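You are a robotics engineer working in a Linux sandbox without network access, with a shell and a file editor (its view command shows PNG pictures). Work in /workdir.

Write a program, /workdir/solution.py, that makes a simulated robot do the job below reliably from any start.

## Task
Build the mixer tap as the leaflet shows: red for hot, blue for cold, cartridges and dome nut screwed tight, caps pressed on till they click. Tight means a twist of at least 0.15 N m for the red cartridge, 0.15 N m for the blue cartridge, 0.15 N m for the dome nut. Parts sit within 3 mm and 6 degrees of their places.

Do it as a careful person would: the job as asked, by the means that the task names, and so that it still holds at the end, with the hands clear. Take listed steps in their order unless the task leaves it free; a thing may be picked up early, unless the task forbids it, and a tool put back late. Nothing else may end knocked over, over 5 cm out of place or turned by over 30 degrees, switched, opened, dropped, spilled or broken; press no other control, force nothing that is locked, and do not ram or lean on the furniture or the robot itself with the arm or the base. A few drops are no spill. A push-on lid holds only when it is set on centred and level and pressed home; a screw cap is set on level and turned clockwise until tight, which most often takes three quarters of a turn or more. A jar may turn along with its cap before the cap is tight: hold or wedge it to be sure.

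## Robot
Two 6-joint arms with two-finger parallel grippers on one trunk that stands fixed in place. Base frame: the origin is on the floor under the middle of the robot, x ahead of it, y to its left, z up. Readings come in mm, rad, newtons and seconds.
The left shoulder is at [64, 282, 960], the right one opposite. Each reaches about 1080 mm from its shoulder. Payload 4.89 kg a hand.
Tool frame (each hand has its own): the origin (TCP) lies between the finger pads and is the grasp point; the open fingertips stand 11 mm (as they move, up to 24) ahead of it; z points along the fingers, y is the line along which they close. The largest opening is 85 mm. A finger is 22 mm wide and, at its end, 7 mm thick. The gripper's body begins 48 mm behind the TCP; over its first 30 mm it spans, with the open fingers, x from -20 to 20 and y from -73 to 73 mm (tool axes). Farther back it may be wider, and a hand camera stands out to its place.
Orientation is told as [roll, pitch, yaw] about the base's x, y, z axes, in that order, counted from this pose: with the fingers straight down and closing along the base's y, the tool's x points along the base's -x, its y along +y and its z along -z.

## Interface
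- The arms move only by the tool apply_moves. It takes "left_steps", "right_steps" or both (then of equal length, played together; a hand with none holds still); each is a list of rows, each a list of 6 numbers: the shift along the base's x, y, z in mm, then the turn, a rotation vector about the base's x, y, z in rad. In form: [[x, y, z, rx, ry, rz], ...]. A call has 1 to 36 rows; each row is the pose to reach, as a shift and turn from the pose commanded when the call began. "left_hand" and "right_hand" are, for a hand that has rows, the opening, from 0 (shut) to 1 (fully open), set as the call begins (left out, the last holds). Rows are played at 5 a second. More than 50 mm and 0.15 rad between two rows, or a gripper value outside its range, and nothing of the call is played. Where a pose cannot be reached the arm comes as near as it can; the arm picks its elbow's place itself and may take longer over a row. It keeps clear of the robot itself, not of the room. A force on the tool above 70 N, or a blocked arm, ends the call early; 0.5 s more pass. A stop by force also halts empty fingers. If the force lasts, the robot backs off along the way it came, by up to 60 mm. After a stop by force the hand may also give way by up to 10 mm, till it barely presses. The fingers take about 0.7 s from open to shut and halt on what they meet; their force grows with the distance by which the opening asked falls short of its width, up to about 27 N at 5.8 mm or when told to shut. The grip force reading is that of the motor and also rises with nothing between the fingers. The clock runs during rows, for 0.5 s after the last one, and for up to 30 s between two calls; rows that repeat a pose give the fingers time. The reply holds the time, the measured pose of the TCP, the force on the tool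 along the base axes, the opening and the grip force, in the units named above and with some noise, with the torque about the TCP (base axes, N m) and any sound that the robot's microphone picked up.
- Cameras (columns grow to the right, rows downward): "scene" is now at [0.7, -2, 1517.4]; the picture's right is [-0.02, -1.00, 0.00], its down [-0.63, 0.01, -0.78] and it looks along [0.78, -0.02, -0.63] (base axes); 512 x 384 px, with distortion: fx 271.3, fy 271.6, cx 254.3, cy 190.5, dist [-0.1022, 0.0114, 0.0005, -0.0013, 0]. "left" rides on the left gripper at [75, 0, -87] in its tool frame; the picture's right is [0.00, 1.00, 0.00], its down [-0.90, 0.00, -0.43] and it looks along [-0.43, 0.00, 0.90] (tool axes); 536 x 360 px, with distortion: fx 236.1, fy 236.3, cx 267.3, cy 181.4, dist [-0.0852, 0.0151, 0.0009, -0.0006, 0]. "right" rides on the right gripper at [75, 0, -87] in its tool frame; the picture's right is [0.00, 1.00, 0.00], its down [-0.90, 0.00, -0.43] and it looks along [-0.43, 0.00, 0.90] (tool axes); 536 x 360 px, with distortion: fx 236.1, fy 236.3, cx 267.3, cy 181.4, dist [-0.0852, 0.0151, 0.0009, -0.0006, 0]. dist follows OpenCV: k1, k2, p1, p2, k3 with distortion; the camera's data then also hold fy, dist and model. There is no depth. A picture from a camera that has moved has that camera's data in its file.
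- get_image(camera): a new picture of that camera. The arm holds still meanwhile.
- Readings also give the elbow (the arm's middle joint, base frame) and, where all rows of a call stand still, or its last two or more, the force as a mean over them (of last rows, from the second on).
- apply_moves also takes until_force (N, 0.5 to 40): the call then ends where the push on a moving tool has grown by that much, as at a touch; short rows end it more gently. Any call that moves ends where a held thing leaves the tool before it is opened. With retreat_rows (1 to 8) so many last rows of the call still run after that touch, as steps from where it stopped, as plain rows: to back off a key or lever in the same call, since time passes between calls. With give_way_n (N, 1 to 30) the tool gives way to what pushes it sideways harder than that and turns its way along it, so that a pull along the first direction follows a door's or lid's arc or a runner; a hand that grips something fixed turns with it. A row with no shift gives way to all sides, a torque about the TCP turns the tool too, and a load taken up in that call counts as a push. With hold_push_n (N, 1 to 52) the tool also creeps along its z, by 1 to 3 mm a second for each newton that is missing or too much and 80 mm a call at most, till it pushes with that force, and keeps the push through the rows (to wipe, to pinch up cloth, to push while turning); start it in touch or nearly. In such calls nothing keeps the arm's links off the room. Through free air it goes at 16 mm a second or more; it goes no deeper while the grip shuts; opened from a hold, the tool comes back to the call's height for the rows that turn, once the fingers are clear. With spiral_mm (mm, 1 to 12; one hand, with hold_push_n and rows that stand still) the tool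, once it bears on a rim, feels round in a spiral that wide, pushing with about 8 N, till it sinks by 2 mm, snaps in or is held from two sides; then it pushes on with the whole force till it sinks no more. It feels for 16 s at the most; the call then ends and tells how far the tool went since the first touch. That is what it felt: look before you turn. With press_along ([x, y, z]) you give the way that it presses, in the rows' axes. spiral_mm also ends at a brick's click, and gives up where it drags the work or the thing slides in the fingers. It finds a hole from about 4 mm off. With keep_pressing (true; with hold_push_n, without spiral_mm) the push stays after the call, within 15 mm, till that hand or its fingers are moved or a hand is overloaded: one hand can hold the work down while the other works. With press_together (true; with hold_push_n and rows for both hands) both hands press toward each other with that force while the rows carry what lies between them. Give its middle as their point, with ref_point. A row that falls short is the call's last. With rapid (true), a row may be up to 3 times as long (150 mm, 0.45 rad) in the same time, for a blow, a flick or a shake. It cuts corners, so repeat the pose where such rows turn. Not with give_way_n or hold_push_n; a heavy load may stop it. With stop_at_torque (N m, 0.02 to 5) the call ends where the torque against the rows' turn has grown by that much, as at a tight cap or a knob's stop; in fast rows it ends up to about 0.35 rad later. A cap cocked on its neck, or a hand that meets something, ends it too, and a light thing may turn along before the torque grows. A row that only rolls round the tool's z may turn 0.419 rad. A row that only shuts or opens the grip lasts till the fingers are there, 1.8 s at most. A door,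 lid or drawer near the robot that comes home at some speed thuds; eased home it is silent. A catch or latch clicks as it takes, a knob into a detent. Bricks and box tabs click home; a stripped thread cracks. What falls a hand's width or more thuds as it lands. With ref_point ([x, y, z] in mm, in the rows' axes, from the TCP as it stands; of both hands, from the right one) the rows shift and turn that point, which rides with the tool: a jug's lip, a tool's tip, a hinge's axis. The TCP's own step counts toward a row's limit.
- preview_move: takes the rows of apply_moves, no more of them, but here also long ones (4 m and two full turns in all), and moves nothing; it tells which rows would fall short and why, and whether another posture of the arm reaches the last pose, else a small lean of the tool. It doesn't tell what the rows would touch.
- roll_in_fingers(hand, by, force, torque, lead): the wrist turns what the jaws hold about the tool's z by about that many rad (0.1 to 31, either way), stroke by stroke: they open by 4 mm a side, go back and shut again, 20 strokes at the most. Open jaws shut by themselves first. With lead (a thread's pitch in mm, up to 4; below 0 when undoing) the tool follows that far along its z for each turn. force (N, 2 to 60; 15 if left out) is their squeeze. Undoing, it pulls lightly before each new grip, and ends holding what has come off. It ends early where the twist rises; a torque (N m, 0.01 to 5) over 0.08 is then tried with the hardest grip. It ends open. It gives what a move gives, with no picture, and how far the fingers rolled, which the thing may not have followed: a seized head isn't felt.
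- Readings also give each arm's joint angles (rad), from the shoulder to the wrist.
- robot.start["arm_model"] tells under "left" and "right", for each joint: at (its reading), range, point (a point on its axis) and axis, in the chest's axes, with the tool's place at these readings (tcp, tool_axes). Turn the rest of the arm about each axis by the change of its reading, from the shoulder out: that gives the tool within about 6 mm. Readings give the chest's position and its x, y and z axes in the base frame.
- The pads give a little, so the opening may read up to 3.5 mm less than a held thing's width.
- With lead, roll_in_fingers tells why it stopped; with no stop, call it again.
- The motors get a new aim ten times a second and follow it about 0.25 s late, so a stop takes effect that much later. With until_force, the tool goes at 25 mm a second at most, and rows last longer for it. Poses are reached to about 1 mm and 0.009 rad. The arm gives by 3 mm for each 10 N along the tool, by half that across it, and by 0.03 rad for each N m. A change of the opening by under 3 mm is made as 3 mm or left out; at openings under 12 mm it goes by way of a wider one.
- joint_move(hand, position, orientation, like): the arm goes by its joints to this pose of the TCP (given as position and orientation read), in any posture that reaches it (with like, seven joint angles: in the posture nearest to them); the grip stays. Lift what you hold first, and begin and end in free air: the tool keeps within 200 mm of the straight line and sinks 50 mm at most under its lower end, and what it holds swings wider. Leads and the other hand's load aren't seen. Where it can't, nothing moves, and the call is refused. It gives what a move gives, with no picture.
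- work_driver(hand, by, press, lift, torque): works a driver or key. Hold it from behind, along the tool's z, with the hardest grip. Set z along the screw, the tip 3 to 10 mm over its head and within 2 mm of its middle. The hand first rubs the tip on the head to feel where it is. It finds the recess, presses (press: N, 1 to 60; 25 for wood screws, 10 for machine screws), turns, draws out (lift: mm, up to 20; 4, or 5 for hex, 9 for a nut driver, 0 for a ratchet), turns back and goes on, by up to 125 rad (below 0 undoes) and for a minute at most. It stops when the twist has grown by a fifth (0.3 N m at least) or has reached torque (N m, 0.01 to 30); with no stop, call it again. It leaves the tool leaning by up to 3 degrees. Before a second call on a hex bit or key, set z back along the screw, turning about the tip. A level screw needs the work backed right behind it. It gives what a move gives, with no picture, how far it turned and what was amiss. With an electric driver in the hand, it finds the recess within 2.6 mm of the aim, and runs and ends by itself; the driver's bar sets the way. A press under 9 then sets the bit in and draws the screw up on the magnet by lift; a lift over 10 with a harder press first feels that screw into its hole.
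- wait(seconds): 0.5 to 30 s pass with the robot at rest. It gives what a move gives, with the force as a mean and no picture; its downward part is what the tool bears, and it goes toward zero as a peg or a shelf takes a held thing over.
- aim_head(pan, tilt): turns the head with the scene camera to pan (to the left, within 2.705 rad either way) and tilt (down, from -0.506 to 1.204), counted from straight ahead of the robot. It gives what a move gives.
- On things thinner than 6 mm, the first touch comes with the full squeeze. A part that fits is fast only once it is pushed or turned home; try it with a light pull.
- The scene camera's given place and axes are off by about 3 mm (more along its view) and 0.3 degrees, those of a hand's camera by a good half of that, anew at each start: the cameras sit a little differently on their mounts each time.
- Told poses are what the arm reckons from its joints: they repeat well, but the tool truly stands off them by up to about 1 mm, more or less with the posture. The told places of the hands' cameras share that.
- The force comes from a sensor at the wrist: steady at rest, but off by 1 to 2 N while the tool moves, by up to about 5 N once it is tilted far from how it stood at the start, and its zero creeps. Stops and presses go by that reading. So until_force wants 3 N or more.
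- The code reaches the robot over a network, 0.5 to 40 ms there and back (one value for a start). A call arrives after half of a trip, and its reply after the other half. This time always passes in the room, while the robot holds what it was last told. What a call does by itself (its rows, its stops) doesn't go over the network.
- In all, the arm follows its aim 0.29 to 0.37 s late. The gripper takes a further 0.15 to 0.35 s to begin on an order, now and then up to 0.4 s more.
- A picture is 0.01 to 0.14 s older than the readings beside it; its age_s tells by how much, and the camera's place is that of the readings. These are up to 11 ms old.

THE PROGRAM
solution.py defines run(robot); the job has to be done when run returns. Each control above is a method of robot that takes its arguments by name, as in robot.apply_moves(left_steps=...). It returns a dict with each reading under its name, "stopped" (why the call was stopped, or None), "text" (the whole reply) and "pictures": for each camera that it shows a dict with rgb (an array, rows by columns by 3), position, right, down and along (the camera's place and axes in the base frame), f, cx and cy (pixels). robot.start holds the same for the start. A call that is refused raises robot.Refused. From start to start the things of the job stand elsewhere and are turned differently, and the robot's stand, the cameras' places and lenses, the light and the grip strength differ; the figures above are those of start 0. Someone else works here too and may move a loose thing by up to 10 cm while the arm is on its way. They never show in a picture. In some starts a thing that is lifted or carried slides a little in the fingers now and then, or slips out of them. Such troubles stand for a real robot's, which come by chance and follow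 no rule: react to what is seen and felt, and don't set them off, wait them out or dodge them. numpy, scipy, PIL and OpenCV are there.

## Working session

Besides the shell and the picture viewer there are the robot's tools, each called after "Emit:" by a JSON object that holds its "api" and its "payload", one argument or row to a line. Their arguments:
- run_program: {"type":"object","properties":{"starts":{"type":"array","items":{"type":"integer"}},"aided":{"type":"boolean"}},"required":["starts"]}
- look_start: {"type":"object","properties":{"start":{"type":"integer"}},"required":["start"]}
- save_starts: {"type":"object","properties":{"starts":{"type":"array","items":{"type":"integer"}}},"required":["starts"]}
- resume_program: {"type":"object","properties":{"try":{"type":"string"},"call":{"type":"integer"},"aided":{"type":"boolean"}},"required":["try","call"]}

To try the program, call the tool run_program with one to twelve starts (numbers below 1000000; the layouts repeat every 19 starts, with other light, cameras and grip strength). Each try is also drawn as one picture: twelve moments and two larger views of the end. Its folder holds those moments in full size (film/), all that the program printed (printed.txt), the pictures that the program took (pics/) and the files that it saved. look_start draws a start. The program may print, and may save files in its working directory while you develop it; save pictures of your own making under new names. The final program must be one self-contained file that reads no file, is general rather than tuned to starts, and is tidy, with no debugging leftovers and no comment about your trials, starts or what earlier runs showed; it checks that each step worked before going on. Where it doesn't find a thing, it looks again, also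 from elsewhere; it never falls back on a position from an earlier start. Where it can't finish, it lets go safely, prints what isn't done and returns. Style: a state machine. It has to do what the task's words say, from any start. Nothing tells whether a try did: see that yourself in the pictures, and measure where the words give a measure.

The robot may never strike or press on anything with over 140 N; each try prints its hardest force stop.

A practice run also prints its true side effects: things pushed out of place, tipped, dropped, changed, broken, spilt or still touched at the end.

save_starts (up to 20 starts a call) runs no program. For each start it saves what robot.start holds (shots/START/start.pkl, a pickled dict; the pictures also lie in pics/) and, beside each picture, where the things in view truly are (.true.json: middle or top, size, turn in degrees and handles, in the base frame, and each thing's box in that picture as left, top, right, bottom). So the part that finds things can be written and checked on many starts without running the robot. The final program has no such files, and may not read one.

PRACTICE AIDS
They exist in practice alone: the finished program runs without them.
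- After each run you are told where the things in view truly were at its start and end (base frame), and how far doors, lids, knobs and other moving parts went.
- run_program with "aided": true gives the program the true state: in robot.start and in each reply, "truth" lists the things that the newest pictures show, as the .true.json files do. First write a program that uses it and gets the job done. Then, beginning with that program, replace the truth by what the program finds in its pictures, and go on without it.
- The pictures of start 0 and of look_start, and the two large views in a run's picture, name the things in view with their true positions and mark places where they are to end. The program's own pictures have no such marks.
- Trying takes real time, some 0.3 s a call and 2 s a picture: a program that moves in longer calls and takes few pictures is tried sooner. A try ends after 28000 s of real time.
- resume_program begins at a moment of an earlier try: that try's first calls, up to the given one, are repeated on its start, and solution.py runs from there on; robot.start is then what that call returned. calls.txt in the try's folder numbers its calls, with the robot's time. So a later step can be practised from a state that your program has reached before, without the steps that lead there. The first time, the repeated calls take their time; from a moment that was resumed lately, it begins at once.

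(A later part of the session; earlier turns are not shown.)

```bash
cd /workdir; cat src/c_see.py
```

```text
# ---------------------------------------------------------------- seeing


def lens_pixels(lens, points):
    """Where points, given in a camera's axes, fall in its picture."""
    depth = np.maximum(points[..., 2], 1.0)
    x, y = np.clip(points[..., 0] / depth, -1.9, 1.9), np.clip(points[..., 1] / depth, -1.9, 1.9)
    k1, k2, p1, p2, k3 = lens["dist"]
    r2 = x * x + y * y
    gain = 1 + r2 * (k1 + r2 * (k2 + r2 * k3))
    return np.stack([lens["f"] * (x * gain + 2 * p1 * x * y + p2 * (r2 + 2 * x * x)) + lens["cx"],
                     lens["fy"] * (y * gain + p1 * (r2 + 2 * y * y) + 2 * p2 * x * y) + lens["cy"]], -1)


class View:
    """A picture, with its camera's place corrected by mount (a shift in mm and a turn in mrad) and its colours by gains."""

    def __init__(self, picture, worktop, mount=np.zeros(6), gains=np.ones(3)):
        self.picture = picture
        self.rgb = np.float32(picture["rgb"] * gains)
        axes = np.array([picture["right"], picture["down"], picture["along"]], float).T
        self.eye = np.array(picture["position"], float) - worktop * UP + axes @ mount[:3]
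        self.axes = axes @ Rotation.from_rotvec(mount[3:] * 1e-3).as_matrix()

    def project(self, points):
        return lens_pixels(self.picture, (points - self.eye) @ self.axes)

    def colours(self, points):
        """The colours seen at a table of points; not a number outside the picture."""
        pixels = self.project(points).astype(np.float32)
        return cv2.remap(self.rgb, pixels[..., 0], pixels[..., 1], cv2.INTER_LINEAR,
                         borderValue=(np.nan,) * 4)


def level_grid(centre, half, step):
    ticks = np.arange(-half, half + step / 2, step)
    return np.stack([*np.meshgrid(ticks, ticks, indexing="ij"), np.zeros((len(ticks), len(ticks)))], -1) + centre


def peaks(score, size, least, most):
    """The indices of a table's highest local maxima, best first."""
    found = np.argwhere((score == ndimage.maximum_filter(score, size)) & (score > least))
    return [tuple(index) for index in sorted(found, key=lambda index: -score[tuple(index)])[:most]]


def redness(rgb):
    return (rgb[..., 0] - rgb[..., 1:].max(-1)) / (rgb.sum(-1) + 20)


def blueness(rgb):
    return (rgb[..., 2] - rgb[..., :2].max(-1)) / (rgb.sum(-1) + 20)


def greenness(rgb):
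    return (rgb[..., 1] - rgb[..., 0]) / (rgb.sum(-1) + 20)


BENCH_MIDDLE = np.array([750.0, 0.0, 0.0])
BENCH_HALF = 700.0
PLATE_TINT = np.array([0.93, 1.0, 1.05])


def plate_colours(view, body):
    """The colours on the bare middle of the plate."""
    spots = [[body.point(along, PLATE_TOP, front) for along in range(-40, 41, 8)] for front in (55, 65, 75, 85)]
    return view.colours(np.array(spots)).reshape(-1, 3)


def colour_gains(views, body):
    """The gains that take a camera's colour cast out of its pictures of the plate."""
    plate = np.nanmedian(np.vstack([plate_colours(view, body) for view in views]), axis=0)
    return PLATE_TINT * plate[1] / plate


def find_body(view):
    """Roughly finds the body by the red and the blue dot on its plain, dark plate."""
    grid = level_grid(at_height(BENCH_MIDDLE, DOT_HEIGHT), BENCH_HALF, 2.0)
    rgb = np.nan_to_num(view.colours(grid))
    tints = [ndimage.gaussian_filter(tint(rgb), 2.5) for tint in (redness, blueness)]
    best, best_score = None, 0.0
    for red in peaks(tints[0], 11, 0.05, 25):
        for blue in peaks(tints[1], 11, 0.05, 12):
            span = grid[blue] - grid[red]
            misfit = abs(np.linalg.norm(span) - (COLD - HOT))
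            if misfit > 15:
                continue
            yaw = math.atan2(span[1], span[0])
            body = Body(*(grid[red] + span / 2 + DOT_TO_AXIS * heading(yaw + math.pi / 2))[:2], yaw)
            plate = plate_colours(view, body)
            grey = plate.sum(1) + 20
            plain = np.median(np.ptp(plate, axis=1) / grey) + np.median(np.abs(grey / np.median(grey) - 1))
            score = min(tints[0][red], tints[1][blue], 0.15) + 0.15 - plain - 0.004 * misfit
            if score > best_score and np.median(grey) < 330:
                best, best_score = body, score
    return best


def dot_pixel(view, guess, tint):
    """The middle of one of the plate's dots in a picture; None unless it is seen whole."""
    centre = guess
    for half in (26, 16, 16):
        grid = level_grid(centre, half, 0.25)
        rgb = view.colours(grid)
        shade = np.nan_to_num(tint(rgb))
        core = shade > 0.6 * np.percentile(shade, 95)
        labels, count = ndimage.label(core)
        if not count or np.percentile(shade, 95) < 0.08:
            return None
        core = labels == 1 + np.argmax(np.bincount(labels.ravel())[1:])
        centre = grid[core].mean(0)
    radius = np.linalg.norm(grid - centre, axis=-1)
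    if np.isnan(rgb[radius < 15]).any():
        return None
    plate, paint = np.median(rgb[(radius > 13) & (radius < 15)], axis=0), np.median(rgb[radius < 8], axis=0)
    chroma = paint - plate - (paint - plate) @ plate / (plate @ plate) * plate
    share = np.nan_to_num((rgb - plate) @ chroma / (chroma @ chroma))
    weight = np.clip(2 * share - 0.5, 0, 1) * (radius < 14)
    centre = (grid * weight[..., None]).sum((0, 1)) / weight.sum()
    spread = np.linalg.eigvalsh(np.cov((grid - centre)[..., :2].reshape(-1, 2).T, aweights=weight.ravel()))
    sizes = 4 * np.sqrt(spread)
    return view.project(centre) if abs(sizes.mean() - DOT_SIZE) < 3 and np.ptp(sizes) < 1.0 else None


def dot_pixels(view, body):
    """Both dots in a picture, looked for where the body is believed to be and then everywhere."""
    for search in (False, True):
        guess = find_body(view) if search else body
        if guess is not None:
            pixels = [dot_pixel(view, dot, tint) for dot, tint in zip(guess.dots(), (redness, blueness))]
            if all(pixel is not None for pixel in pixels):
                return np.array(pixels)
    return None


def body_in_place(view, body):
    """Whether a dot is seen where it is believed to be, and none elsewhere."""
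    pixels = [dot_pixel(view, dot, tint) for dot, tint in zip(body.dots(), (redness, blueness))]
    errors = [np.linalg.norm(pixel - view.project(dot)) for pixel, dot in zip(pixels, body.dots()) if pixel is not None]
    return max(errors, default=math.inf) < 1.2


def fit_body(view, pixels, body):
    """The body's pose that explains its dots in one picture."""
    def misfit(x):
        return np.r_[(view.project(Body(*x[:3]).dots() + x[3] * UP) - pixels).ravel(), 0.1 * x[3]]
    fit = least_squares(misfit, np.r_[body, 0.0], x_scale=(1, 1, 0.01, 1))
    return Body(*fit.x[:3]) if np.abs(fit.fun).max() < 0.8 else None


def fit_mount(shots, body, worktop, worktop_doubt):
    """A hand camera's mount, the body's pose and the worktop's height from several pictures of the dots."""
    def misfit(x):
        seen = [View(picture, x[9], x[:6]).project(Body(*x[6:9]).dots()) - pixels for picture, pixels in shots]
        return np.r_[np.ravel(seen), 0.15 * x[:6] / (1.5, 1.5, 2.5, 4, 4, 4), 0.15 * (x[9] - worktop) / worktop_doubt]
    fit = least_squares(misfit, np.r_[np.zeros(6), body, worktop], x_scale="jac")
    return fit.x[:6], Body(*fit.x[6:9]), fit.x[9], np.abs(fit.fun).max()


def find_trays(view):
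    """Roughly finds the green and the blue-green tray."""
    grid = level_grid(at_height(BENCH_MIDDLE, TRAY_FLOOR), BENCH_HALF, 5.0)
    rgb = np.nan_to_num(view.colours(grid))
    green = greenness(rgb) > 0.08
    labels, count = ndimage.label(ndimage.binary_opening(ndimage.binary_fill_holes(green), iterations=2))
    patches = [grid[labels == label + 1] for label in range(count)]
    return [Slab(at_height((patch.min(0) + patch.max(0)) / 2, TRAY_FLOOR), math.pi / 2, TRAY_LENGTH, TRAY_DEPTH)
            for patch in patches if len(patch) > 500 and patch[:, 0].min() < 900]


def fit_tray(view, tray):
    """The tray's pose, near a guess, at which its rim best parts green from the worktop."""
    for half, step in ((24, 3), (3, 0.5)):
        shifts, best = level_grid(np.zeros(3), half, step).reshape(-1, 1, 3), (-math.inf, tray)
        for yaw in tray.yaw + np.arange(-half, half + 0.1, step) / 200:
            turned = tray._replace(yaw=yaw)
            inner, outer = (np.clip(greenness(view.colours(turned.outline(inset) + shifts)), 0, 0.08) for inset in (step + 1, -step - 1))
            scores = np.nansum(inner - outer, axis=1)
            best = max(best, (scores.max(), turned._replace(at=tray.at + shifts[scores.argmax(), 0])), key=lambda pair: pair[0])
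        tray = best[1]
    return tray
```

```bash
cd /workdir; cat src/d_plan.py src/e_parts.py
```

```text
# ---------------------------------------------------------------- choosing poses


TILTS = np.radians([0] + [sign * size for size in (5, 10, 14, 18, 22, 26, 30, 35) for sign in (1, -1)])
ANY_YAW = np.radians(np.arange(-180, 180, 10))
LEAST_GAP = 3.0

Grasp = namedtuple("Grasp", "cost arm part pose placing")
Strokes = namedtuple("Strokes", "cost arm tilt first last")


def grip_yaws(kind, yaw):
    if not kind.faces:
        return ANY_YAW
    across_flats = 0.0 if kind is HANDLE else math.pi / 2
    return yaw + across_flats + 2 * math.pi * np.arange(kind.faces) / kind.faces


def pose_cost(arm, pose, points, room, rise):
    """How awkward it is to come down to a pose from rise above it; infinite where that can't be done."""
    if not arm.reaches(pose, pose.raised(rise)):
        return math.inf
    points = pose.carries(points)
    gap = room.gap(points)
    if gap < LEAST_GAP or not room.admits(points):
        return math.inf
    return 0.6 * max(0.0, 12.0 - gap) + 0.7 * abs(arm.posture(pose)[1])


def best_pose(arm, opening, foot, hold, yaws, tilt, room, rise):
    """The cost and the pose of the handiest of some ways to hold a part at foot."""
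    points = hand_points(opening)
    poses = [holding(foot, hold, yaw, tilt) for yaw in yaws]
    return min(((pose_cost(arm, pose, points, room, rise), pose) for pose in poses), key=lambda pair: pair[0])


def touching_pose(arm, spot, opening, yaws, room):
    """The most upright pose that brings the fingertips to a spot."""
    for tilt in TILTS:
        cost, pose = best_pose(arm, opening + 16, spot + UP, tip_edge(opening, tilt), yaws, tilt, room, max(120 - spot[2], 20))
        if cost < math.inf:
            return pose.raised(-1)
    raise Trouble(f"the {arm.side} hand can't reach there")


def placing_yaws(kind, body, turned):
    """The tool's yaws at which a part, held turned by so much from the tool, sits the right way round."""
    if kind is SPOUT:
        return [body.front - turned]
    return grip_yaws(kind, body.yaw - turned) if kind is HANDLE else ANY_YAW


def plan_grasp(arms, part, body, target, room, clear):
    """The best way to take a part so that the same grip can bring it to target."""
    kind, best = part.kind, Grasp(math.inf, None, part, None, None)
    around = room.only(lambda column: apart(column, target) > 5)
    yaws = grip_yaws(kind, part.yaw)
    for tilt in TILTS:
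        hold = nominal_hold(kind, tilt)
        for arm in arms:
            for choice in (yaws[:, None] if kind is SPOUT else [yaws]):
                cost = 30 * abs(tilt)
                if cost < best.cost:
                    taking, pose = best_pose(arm, kind.opening, part.foot, hold, choice, tilt, room, 80.0)
                    turned = part.yaw - pose.yaw
                    bringing, placing = best_pose(arm, kind.opening, target, hold, placing_yaws(kind, body, turned),
                                                  tilt, around, clear - target[2])
                    if cost + taking + bringing < best.cost:
                        best = Grasp(cost + taking + bringing, arm, part, pose, placing)
    return best


def stroke_end(arm, kind, foot, hold, yaw, tilt, room, way):
    """How far round, one way or the other, the hand can swing about a part from a yaw."""
    points = hand_points(kind.opening)
    while True:
        pose = holding(foot, hold, yaw + 0.05 * way, tilt)
        if pose_cost(arm, pose, points, room, 10.0) == math.inf:
            return yaw
        yaw = pose.yaw


def plan_strokes(arms, holder, kind, foot, room):
    """The arm, tilt and range of yaws with which a part is screwed home in few strokes."""
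    best = Strokes(math.inf, None, 0.0, 0.0, 0.0)
    for tilt in TILTS[TILTS >= 0]:
        hold = nominal_hold(kind, tilt)
        for arm in arms:
            cost, pose = best_pose(arm, kind.opening, foot, hold, ANY_YAW, tilt, room, 25.0)
            if cost < math.inf:
                first, last = (stroke_end(arm, kind, foot, hold, arm.unwound(pose), tilt, room, way) for way in (1, -1))
                if first - last > math.pi / 3:
                    cost = kind.short / THREAD_LEAD / (first - last - 0.5) + 40 * tilt + 4 * (arm is not holder)
                    best = min(best, Strokes(cost, arm, tilt, first, last), key=lambda strokes: strokes.cost)
    return best


def sees_dots(pose, body, riding, room):
    """Whether neither the hand, its load nor the tap would hide the plate's dots from the hand's camera."""
    rims = np.array([dot + 15 * heading(a) for dot in body.dots() for a in np.arange(0, 6.2, 0.5)])
    eye = pose.at + pose.axes @ CAMERA_AT
    rays = (rims - eye) @ pose.axes @ CAMERA_AXES
    slopes = rays[:, :2] / rays[:, 2:]
    if np.abs(slopes[:, 0]).max() > 0.95 or slopes[:, 1].min() < -0.68 or slopes[:, 1].max() > 0.3:
        return False
    near = (riding - CAMERA_AT) @ CAMERA_AXES
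    near = near[near[:, 2] > 20]
    if np.linalg.norm(slopes[:, None] - near[:, :2] / near[:, 2:], axis=-1).min() < 0.08:
        return False
    line = (rims + np.linspace(0, 0.6, 25)[:, None, None] * (eye - rims)).reshape(-1, 3)
    return room.gap(line) > 0


def dot_lookouts(arm, near, body, riding, room, swings):
    """Poses from which the hand's camera sees both dots, those most like near first. None lies far behind the tap."""
    ticks = np.arange(-160, 161, 20)
    shifts = sorted(((dx, dy, swing) for dx in ticks for dy in ticks for swing in swings),
                    key=lambda shift: math.hypot(*shift[:2]) + 120 * abs(shift[2]))
    for dx, dy, swing in shifts:
        pose = Pose(near.at + (dx, dy, 0), near.yaw + swing, near.tilt)
        farthest = max(pose.at[0], (pose.at + pose.axes @ CAMERA_AT)[0])
        if farthest < body.x + 120 and arm.reaches(pose) and sees_dots(pose, body, riding, room):
            yield pose


def overhead(arm, point, height, swing=0.0):
    """A pose from which the hand's camera has a clear look down on a point."""
    yaw = arm.posture(Pose(at_height(point, height), 0.0, 0.0))[2] - 0.16 * arm.sign + swing
    return Pose(at_height(point, height) + (0 if swing else 30) * heading(yaw), yaw, 0.0)

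# ---------------------------------------------------------------- finding parts


ROUND, FAR, NEAR = (0.0, math.pi), (0.0, 1.4), (math.pi, 1.4)
ZOOM = 3
SIGHT = 230.0

# An edge that a part shows: a level circle or polygon, or only its arc on the far or the near side.
Rim = namedtuple("Rim", "radius height arc sides", defaults=(ROUND, 0))
# How a part looks: its edges, circles on it with a test of their colour, and the least edge score of a match.
Looks = namedtuple("Looks", "rims paints least")


def lift(rgb, ground):
    return np.log((rgb.sum(-1) + 20) / (ground.sum(-1) + 20))


def is_red(rgb, ground):
    return redness(rgb) > 0.16


def is_blue(rgb, ground):
    return blueness(rgb) > 0.08


def is_grey(rgb, ground):
    return (np.ptp(rgb, axis=-1) < 0.11 * (rgb.sum(-1) + 20)) & (greenness(rgb) < 0.055)


def is_mirror(rgb, ground):
    return is_grey(rgb, ground) & (lift(rgb, ground) > 0.0) & (np.ptp(lift(rgb, ground), axis=-1)[:, None] > 0.3)


def is_shaded(rgb, ground):
    return lift(rgb, ground) < 0.1


def is_black(rgb, ground):
    return is_grey(rgb, ground) & (lift(rgb, ground) < -0.2)


def is_white(rgb, ground):
    return is_grey(rgb, ground) & (lift(rgb, ground) > 0.3)


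def is_cream(rgb, ground):
    return (np.abs(blueness(rgb) + 0.062) < 0.032) & (np.abs(redness(rgb) - 0.015) < 0.025) & (lift(rgb, ground) > 0.15)


CARTRIDGE_RIMS = (Rim(4.0, 64.5), Rim(10.6, 27.0, NEAR), Rim(13.2, 19.0, FAR, 6), Rim(13.0, 10.5, NEAR, 6))
HANDLE_RIMS = (Rim(4.7, 22.2), Rim(20.3, 20.7, FAR, 8), Rim(22.4, 10.7, NEAR, 8))
CAP_RIMS = (Rim(9.7, 10.8), Rim(9.3, 0.0, NEAR))

# Where two kinds match at one place, the earlier one is taken.
LOOKS = {
    RED_CARTRIDGE: Looks(CARTRIDGE_RIMS, {Rim(8, 28): is_red}, 0.23),
    BLUE_CARTRIDGE: Looks(CARTRIDGE_RIMS, {Rim(8, 28): is_blue}, 0.23),
    HANDLE: Looks(HANDLE_RIMS, {Rim(12, 21): is_cream}, 0.42),
    RING: Looks((Rim(17.9, 4.7, FAR), Rim(17.6, -0.3, NEAR), Rim(10.6, 5.0)), {Rim(14, 5): is_white}, 0.42),
    COVER: Looks((Rim(5.2, 28.0), Rim(19.8, 26.5)), {Rim(12, 27): is_grey}, 0.42),
    SPOUT: Looks((Rim(17.6, 36.0), Rim(11.8, 36.0)), {Rim(14.5, 36): is_grey}, 0.24),
    RED_CAP: Looks(CAP_RIMS, {Rim(5, 12): is_red}, 0.32),
    BLUE_CAP: Looks(CAP_RIMS, {Rim(5, 12): is_blue}, 0.32),
    SEAL: Looks((Rim(4.3, 8.3), Rim(9.3, 7.3, FAR), Rim(9.5, 1.7, NEAR)), {Rim(7, 8): is_black}, 0.36),
    NUT: Looks((Rim(12.8, 17.7, FAR), Rim(14.3, 14.8)), {Rim(7, 20): is_mirror, Rim(16, 6, NEAR): is_shaded}, 0.24),
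}


def face_height(kind):
    return next(iter(LOOKS[kind].paints)).height


def rim_points(rim, feet, yaws, eye, count):
    """Points along a rim for each of some feet and yaws."""
    middle, half = rim.arc
    away = np.arctan2(feet[:, 1] - eye[1], feet[:, 0] - eye[0])[:, None]
    angles = away + middle + np.linspace(-half, half, int(count * half / math.pi), endpoint=rim.arc != ROUND)
    radii = rim.radius / (np.cos(wrap(angles - np.reshape(yaws, (-1, 1)), 2 * math.pi / rim.sides)) if rim.sides else 1)
    return feet[:, None] + np.stack([radii * np.cos(angles), radii * np.sin(angles), 0 * angles + rim.height], -1)


def tube_lines(foot, yaws, eye):
    """The two outlines of the spout's arm for each of some yaws."""
    offsets = np.linspace(35, 110, 16)[:, None]
    ways = np.array([heading(yaw) for yaw in yaws])[:, None] + TUBE_SLOPE * UP
    axis = foot + UP + offsets * ways
    across = np.cross(axis - eye, ways)
    across *= TUBE_RADIUS / np.linalg.norm(across, axis=-1, keepdims=True)
    return [axis + across, axis - across]


class Finder:
    """Matches the parts' edges and paints against a hand camera's picture, leaving out the hand and some columns."""

    def __init__(self, view, opening, columns=()):
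        self.view = view
        self.bright = 1.9 * np.percentile(view.rgb.sum(-1), 35)
        tone = np.log(cv2.resize(view.rgb, None, fx=ZOOM, fy=ZOOM, interpolation=cv2.INTER_CUBIC).clip(0) + 15)
        tone = cv2.GaussianBlur(tone, (0, 0), 0.75 * ZOOM)
        dx, dy = (cv2.Sobel(tone, -1, *order, scale=ZOOM / 8) for order in ((1, 0), (0, 1)))
        free = np.ones(tone.shape[:2], np.float32)
        hidden = [lens_pixels(view.picture, (piece - CAMERA_AT) @ CAMERA_AXES) for piece in hand_pieces(opening)]
        hidden += [view.project(np.array([(x, y, z) + radius * heading(a) for a in np.arange(0, 6.2, 0.4)
                                          for z in (PLATE_TOP, top)])) for x, y, radius, top in columns]
        for corners in hidden:
            cv2.fillConvexPoly(free, cv2.convexHull(np.int32(corners * ZOOM + 1)), 0)
        free[[0, -1]], free[:, [0, -1]] = 0, 0
        self.slopes = np.dstack([(dx * dx).mean(-1), (dx * dy).mean(-1), (dy * dy).mean(-1), free]) * free[..., None]

    def at(self, pixels):
        column, row = np.moveaxis((pixels * ZOOM + ZOOM / 2).astype(int), -1, 0)
        return self.slopes[row.clip(0, self.slopes.shape[0] - 1), column.clip(0, self.slopes.shape[1] - 1)]

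    def shows(self, points):
        return self.at(self.view.project(points))[..., 3] > 0

    def edge_score(self, lines):
        """How well the picture's edges run along all of some lines: near 0 for chance, and 1 at best."""
        scores = []
        for line in lines:
            pixels = self.view.project(line)
            xx, xy, yy, free = np.moveaxis(self.at(pixels), -1, 0)
            tx, ty = np.moveaxis(np.gradient(pixels, axis=-2), -1, 0)
            along = np.abs(xx * tx * tx + 2 * xy * tx * ty + yy * ty * ty) / (tx * tx + ty * ty + 1e-9)
            along, across = np.sqrt(along), np.sqrt(np.abs(xx + yy - along))
            scores.append(((across - along) / (across + along + 0.1)).mean(-1) / np.maximum(free.mean(-1), 0.6))
        return 0.7 * np.mean(scores, axis=0) + 0.3 * np.min(scores, axis=0)

    def score(self, kind, feet, yaws=None, count=48):
        """The edge score of a part at each of some feet; without yaws its polygons count as circles."""
        rims = [rim._replace(radius=rim.radius * 1.04, sides=0) if rim.sides and yaws is None else rim
                for rim in LOOKS[kind].rims]
        return self.edge_score([rim_points(rim, feet, yaws, self.view.eye, count) for rim in rims])

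    def colours(self, rim, feet):
        pixels = self.view.project(rim_points(rim, feet, 0.0, self.view.eye, round(12 * math.pi / rim.arc[1])))
        column, row = np.moveaxis((pixels + 0.5).astype(int), -1, 0)
        height, width, _ = self.view.rgb.shape
        return self.view.rgb[row.clip(0, height - 1), column.clip(0, width - 1)].astype(float)

    def ground(self, kind, feet):
        return self.colours(Rim(kind.width / 2 + 9, 0), feet)

    def painted(self, kind, feet):
        """Whether a part at each of some feet would have its colours, and no white appliance under it."""
        ground = np.median(self.ground(kind, feet), axis=1, keepdims=True)
        shares = [test(self.colours(rim, feet), ground).mean(-1) for rim, test in LOOKS[kind].paints.items()]
        return (np.min(shares, axis=0) > 0.6) & ~(is_grey(ground, None) & (ground.sum(-1) > self.bright))[:, 0]

    def best_yaw(self, kind, foot):
        """The yaw that fits a part at foot best, and its score."""
        if kind is SPOUT:
            yaws = np.radians(np.arange(0, 360, 0.5))
            scores = self.edge_score(tube_lines(foot, yaws, self.view.eye))
        else:
            yaws = np.radians(np.arange(0, 360 / kind.faces))
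            scores = self.score(kind, np.tile(foot, (len(yaws), 1)), yaws, 96)
        return yaws[np.argmax(scores)], scores.max()

    def refine(self, kind, foot, reach):
        """The best match for a part within reach of foot."""
        yaw = None
        for half, step in ((reach, 1.0), (1.2, 0.2)):
            feet = level_grid(foot, half, step).reshape(-1, 3)
            scores = self.score(kind, feet, yaw)
            foot = feet[np.argmax(scores)]
            yaw = self.best_yaw(kind, foot)[0] if kind.faces else 0.0
        return Part(kind, foot, yaw, scores.max())

    def matches(self, kind, centre, half, least):
        """The matches for a kind of part around centre, best first."""
        grid = level_grid(centre, half, 2.0)
        feet, scores = grid.reshape(-1, 3), np.zeros(grid.shape[:2])
        tried = np.flatnonzero(self.shows(feet + face_height(kind) * UP))
        tried = tried[self.painted(kind, feet[tried])]
        scores.flat[tried] = self.score(kind, feet[tried], count=24)
        found = [self.refine(kind, grid[index], 2.0) for index in peaks(scores, 7, 0.5 * least, 12)]
        found = [part for part in found if part.score > least and self.painted(kind, part.foot[None])[0]]
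        return sorted(found, key=lambda part: -part.score)

    def grounded(self, part, body):
        """The match, moved along the line of sight to the height of what it stands on."""
        kind, feet = part.kind, part.foot[None]
        if body.plate.inset(part.foot) > 0:
            height = PLATE_TOP
        elif np.mean(greenness(self.ground(kind, feet)) > 0.03) > 0.3:
            on_stand = kind is RING and np.median(greenness(self.colours(Rim(4, 5), feet))) < 0.03
            height = kind.rest if on_stand else TRAY_FLOOR
        else:
            height = 0.0
        if height == part.foot[2]:
            return part
        sight = part.foot + face_height(kind) * UP - self.view.eye
        return self.refine(kind, part.foot + sight * (height - part.foot[2]) / sight[2], 2.0)

    def parts(self, body):
        """All loose parts in sight."""
        found = []
        for kind, looks in LOOKS.items():
            for part in self.matches(kind, at_height(self.view.eye, kind.rest), SIGHT, looks.least):
                part = self.grounded(part, body)
                taken = body.columns() + [column for other in found for column in other.columns()]
                painted_on = kind in CAPS and min(apart(part.foot, dot) for dot in body.dots()) < 8
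                armless = kind is SPOUT and self.best_yaw(kind, part.foot)[1] < looks.least
                occupied = any(apart(part.foot, column) < column[2] + kind.width / 4 for column in taken)
                part.score -= 0.0 if self.would_show(part) else 0.1
                if part.score > looks.least and not (painted_on or armless or occupied):
                    found.append(part)
        return found

    def would_show(self, part):
        """Whether a part's place lies in plain sight."""
        outline = [part.foot + 0.8 * part.kind.width * heading(a) + height * UP
                   for a in np.arange(0, 6.2, 0.5) for height in (0, face_height(part.kind))]
        return apart(part.foot, self.view.eye) < 0.7 * SIGHT and self.shows(np.array(outline)).all()

    def find_again(self, part, reach):
        """The match for a known part near its place, or None."""
        kind, least = part.kind, 0.7 * LOOKS[part.kind].least
        for seen in self.matches(kind, part.foot, reach, least):
            if kind is SPOUT and self.best_yaw(kind, seen.foot)[1] < LOOKS[kind].least:
                seen.yaw = part.yaw
            return seen
        return None

    def sees_seal(self, foot):
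        """Whether a valve's bore shows rubber rather than brass."""
        return np.median(blueness(self.colours(Rim(7, 8, FAR), foot[None]))) > -0.17
```

```bash
cd /workdir; sed -n 1,300p src/f_job.py
```

```text
# ---------------------------------------------------------------- the job


MOST_SETBACKS = 8
MOST_STROKES = 60
HEIGHT_TOLERANCE = 2.5
HEADING_TOLERANCE = math.radians(2.5)
SNUG_TWIST, TIGHT_TWIST = 0.13, 0.26
CAP_PUSH = 20.0
SWINGS = (0.0, 0.4, -0.4, 0.8, -0.8, 1.3, -1.3)


class State(Enum):
    LOCATE = auto()
    CALIBRATE = auto()
    SURVEY = auto()
    CHOOSE = auto()
    SEARCH = auto()
    SIGHT = auto()
    APPROACH = auto()
    GRIP = auto()
    CARRY = auto()
    LOWER = auto()
    SEAT = auto()
    CLICK = auto()
    START_THREAD = auto()
    SCREW = auto()
    RELEASE = auto()
    CHECK = auto()
    RETAKE = auto()
    ALIGN = auto()
    ADVANCE = auto()
    DROPPED = auto()
    RECOVER = auto()
    GIVE_UP = auto()
    END = auto()


class Job:
    """The state machine. Each state is the method of its name, which gives the next state."""

    def __init__(self, robot):
        self.robot = robot
        self.arms = [Arm(robot, "left"), Arm(robot, "right")]
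        self.body = None
        self.trays = []
        self.loose = []         # the parts that lie about
        self.stands = []        # columns for what the parts rested on at first
        self.done = 0           # steps of the leaflet
        self.begin_step()

    def begin_step(self):
        self.setbacks = 0
        self.blocks = []        # columns for what the fingers have met
        self.tried = []         # where the hand has gone for the part
        self.grasp = None
        self.hold = None        # where the held part's foot lies in the tool's axes
        self.turned = 0.0       # the held part's yaw from the tool's
        self.last_seen = None
        self.placed = False     # whether the part may be on the tap
        self.fastened = False   # whether it has clicked or come tight
        self.level = 0.0        # its foot's height on the tap
        self.yaw = 0.0          # its yaw there

    def run(self):
        state = State.LOCATE
        while state is not State.END:
            try:
                state = getattr(self, state.name.lower())()
            except (Trouble, self.robot.Refused) as trouble:
                remedy = State.DROPPED if isinstance(trouble, Slipped) and self.hold is not None else State.RECOVER
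                state = State.END if state is State.GIVE_UP else self.setback(trouble, remedy)

    def setback(self, reason, remedy):
        print(f"Step {self.done + 1}, {self.kind.name}: {reason}")
        self.setbacks += 1
        return remedy if self.setbacks <= MOST_SETBACKS else State.GIVE_UP

    # -- what is where

    @property
    def step(self):
        return LEAFLET[self.done]

    @property
    def kind(self):
        return self.step.kind

    @property
    def target(self):
        """Where the hand takes the present part's foot."""
        return self.body.point(self.step.place, self.step.seat + self.kind.short)

    @property
    def foot(self):
        """Where the held part's foot is."""
        return self.arm.position + self.arm.axes @ self.hold

    def tap_columns(self, steps):
        parts = [Part(step.kind, self.body.point(step.place, step.seat), self.body.front) for step in LEAFLET[:steps]]
        return self.body.columns() + [column for part in parts for column in part.columns()]

    def room(self, without=None):
        loose = [column for part in self.loose if part is not without for column in part.columns()]
        columns = self.tap_columns(self.done + self.placed) + self.stands + self.blocks + loose
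        return Room(columns, self.body.plate, self.trays)

    def around_target(self):
        return self.room().only(lambda column: apart(column, self.target) > 5)

    def beside_target(self):
        """What stands to either side of the present place, which leaves out the spout's arm."""
        return self.room().only(lambda column: abs((at_height(column, 0) - self.target) @ heading(self.body.yaw)) > 5)

    @property
    def clear(self):
        """The height above which nothing stands."""
        return max(column[3] for column in self.room().columns) + 12

    def aloft(self, pose):
        hanging = 0.0 if self.hold is None else -(pose.axes @ self.hold)[2]
        return pose.level_with(self.clear + max(hanging, 36.0))

    def riding(self):
        """Points of the fingers and of what they hold, in the tool's axes."""
        points = [finger_points(self.arm.opening)]
        if self.hold is not None:
            axes = Pose(None, 0.0, self.grasp.pose.tilt).axes
            points += [self.hold + (offset * heading(self.turned) + radius * heading(a) + height * UP) @ axes
                       for offset, radius, top in self.kind.columns for a in np.arange(0, 6.2, 0.4)
                       for height in np.linspace(top - 20 if offset else 0, top, 4)]
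        return np.vstack(points)

    def candidates(self):
        return [part for part in self.loose
                if part.kind is self.kind and sum(apart(part.foot, spot) < 10 for spot in self.tried) < 3]

    def placing_pose(self):
        yaws = placing_yaws(self.kind, self.body, self.turned)
        cost, pose = best_pose(self.arm, self.kind.opening, self.target, self.hold, yaws, self.grasp.pose.tilt,
                               self.around_target(), self.step.mouth + 8 - self.target[2])
        if cost == math.inf:
            raise Trouble("the hand can't bring it to its place")
        return pose

    # -- moves

    def use(self, arm):
        for other in self.arms:
            if other is not arm:
                other.park()
        self.arm = arm

    def rise(self):
        above = self.aloft(self.arm.pose)
        if self.arm.position[2] < above.at[2] - 3:
            self.arm.travel(above, stride=20)

    def fly(self, goal, **options):
        """Rises clear of everything and goes to a pose up there."""
        self.rise()
        self.arm.travel(goal, **options)

    def swing(self, axis, hold, last, tilt, lead, **options):
        """Swings the hand about a part's axis to the yaw last. Gives whether it was stopped and how far it turned."""
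        arm = self.arm
        first = arm.unwound(arm.pose)
        path = [holding(at_height(axis, max(axis[2] + lead * (yaw - first), self.step.seat)), hold, yaw, tilt)
                for yaw in np.linspace(first, last, int(abs(last - first) / 0.005) + 2)[1:]]
        stopped = arm.follow(path, **options)
        return stopped, first - arm.unwound(arm.pose)

    def let_go(self):
        self.last_seen, self.yaw = self.foot, self.arm.pose.yaw + self.turned
        self.placed, self.hold = apart(self.foot, self.target) < 50, None
        self.arm.set_fingers(self.kind.opening)

    def free_hand(self):
        """Leaves what the hand holds on the tap, or else where it came from."""
        arm = self.arm
        if self.hold is not None:
            if apart(self.foot, self.target) > 8 or self.foot[2] > self.step.mouth:
                back = holding(self.grasp.part.foot, self.hold, self.grasp.pose.yaw, self.grasp.pose.tilt)
                self.fly(self.aloft(back))
                arm.feel(back.raised(-3), 3.0, 5)
            self.let_go()
        elif self.body is not None and arm.position[2] < self.clear + 30:
            arm.set_fingers(max(arm.opening, self.kind.opening))

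    # -- measurements

    def measure_body(self, near):
        """Measures the body with the working hand, from as near to a pose as it can. Tells whether that worked."""
        swings, tried = SWINGS[:3] if self.kind is SPOUT else SWINGS, []
        for pose in dot_lookouts(self.arm, self.aloft(near), self.body, self.riding(), self.room(), swings):
            if all(apart(pose.at, other.at) + 100 * abs(pose.yaw - other.yaw) > 60 for other in tried):
                tried.append(pose)
                self.fly(pose)
                view = self.arm.look()
                pixels = dot_pixels(view, self.body)
                body = None if pixels is None else fit_body(view, pixels, self.body)
                if body is not None:
                    self.body = body
                    return True
                if len(tried) == 5:
                    break
        return False

    def touch(self, pose, opening, force):
        """Comes down with the fingertips towards a pose. Gives how far above it they are stopped."""
        arm = self.arm
        self.fly(self.aloft(pose), opening=opening)
        if not arm.feel(pose.raised(10), 5.0, 5):
            arm.feel(pose.raised(-9 - 0.3 * force), 1.0, force)
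        excess = arm.position[2] - pose.at[2]
        self.rise()
        return excess

    def look_down(self, point, swing=0.0):
        """Looks down on a spot with the hand on that side."""
        self.use(max(self.arms, key=lambda arm: arm.sign * point[1]))
        self.fly(overhead(self.arm, point, 200, swing), opening=0)
        return self.arm.look()

    def note_parts(self, view):
        """Brings the list of loose parts up to date with a new picture."""
        finder = Finder(view, self.arm.opening, self.tap_columns(self.done))
        seen = finder.parts(self.body)
        for old in self.loose:
            twin = next((new for new in seen if apart(new.foot, old.foot) < 15), None)
            if twin is None and (not finder.would_show(old) or finder.find_again(old, 3)):
                seen.append(old)
            elif twin is not None and twin.kind is not old.kind and not finder.would_show(twin):
                seen[seen.index(twin)] = old
        self.loose = seen

    def spout_heading(self):
        hub = self.body.point(POST, next(step.seat for step in LEAFLET if step.kind is SPOUT))
        for swing in SWINGS[:5]:
            self.fly(overhead(self.arm, hub + 50 * heading(self.body.front), self.clear + 70, swing), opening=0)
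            yaw, score = Finder(self.arm.look(), 0).best_yaw(SPOUT, hub)
            if score > LOOKS[SPOUT].least:
                return hub, yaw
        raise Trouble("the spout's arm can't be seen")

    # -- states

    def locate(self):
        """Finds the body and the trays with the head's camera."""
        for arm in self.arms:
            arm.park()
        for pan in (0.0, 0.35, -0.35):
            self.robot.aim_head(pan=pan, tilt=0.7)
            scene = View(self.robot.get_image(camera="scene")["pictures"]["scene"], USUAL_WORKTOP)
            body, self.trays = find_body(scene), find_trays(scene) or self.trays
            if body is not None:
                self.body = body
                break
        if self.body is None:
            return self.setback("the mixer body can't be found", State.GIVE_UP)
        return State.CALIBRATE

    def calibrate(self):
        """Finds how a hand's camera sits, and how high the worktop is for that arm."""
        arm = next((arm for arm in self.arms if not arm.calibrated), None)
        if arm is None:
            return State.CHECK if self.placed else State.SURVEY
        self.use(arm)
        middle = at_height(self.body.dots().mean(0), 165)
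        bearing = arm.posture(Pose(middle, 0.0, 0.0))[2]
        shots = []
        for yaw in bearing + np.array([-2.5, -1.25, 0.0, 1.25, 2.5]):
            near = Pose(middle + 40 * heading(yaw), yaw, 0.0)
            pose = next(dot_lookouts(arm, near, self.body, finger_points(0), self.room(), SWINGS[:3]), None)
            if pose is not None:
                self.fly(pose, opening=0)
                view = arm.look()
                pixels = dot_pixels(view, self.body)
                if pixels is not None:
                    shots.append((view.picture, pixels))
        if len(shots) < 3:
            raise Trouble("the body's dots can't be seen")
        _, body, worktop, misfit = fit_mount(shots, self.body, arm.worktop, 30.0)
        if misfit > 0.6 + 0.1 * self.setbacks:
            raise Trouble("the pictures of the body don't agree")
        self.body = body
        arm.set_worktop(worktop)
        excess = self.touch(touching_pose(arm, body.point(POST, PLATE_TOP, 80), 0, ANY_YAW, self.room()), 0, 4)
        if abs(excess) > 8:
            raise Trouble("the plate is not felt where it was seen")
        arm.set_worktop(worktop + excess)
        arm.mount, self.body, _, _ = fit_mount(shots, body, arm.worktop, 0.01)
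        arm.gains = colour_gains([View(picture, arm.worktop, arm.mount) for picture, _ in shots], self.body)
        arm.calibrated = True
        return State.CALIBRATE

    def survey(self):
        self.trays.sort(key=lambda tray: -self.arm.sign * tray.at[1])
```

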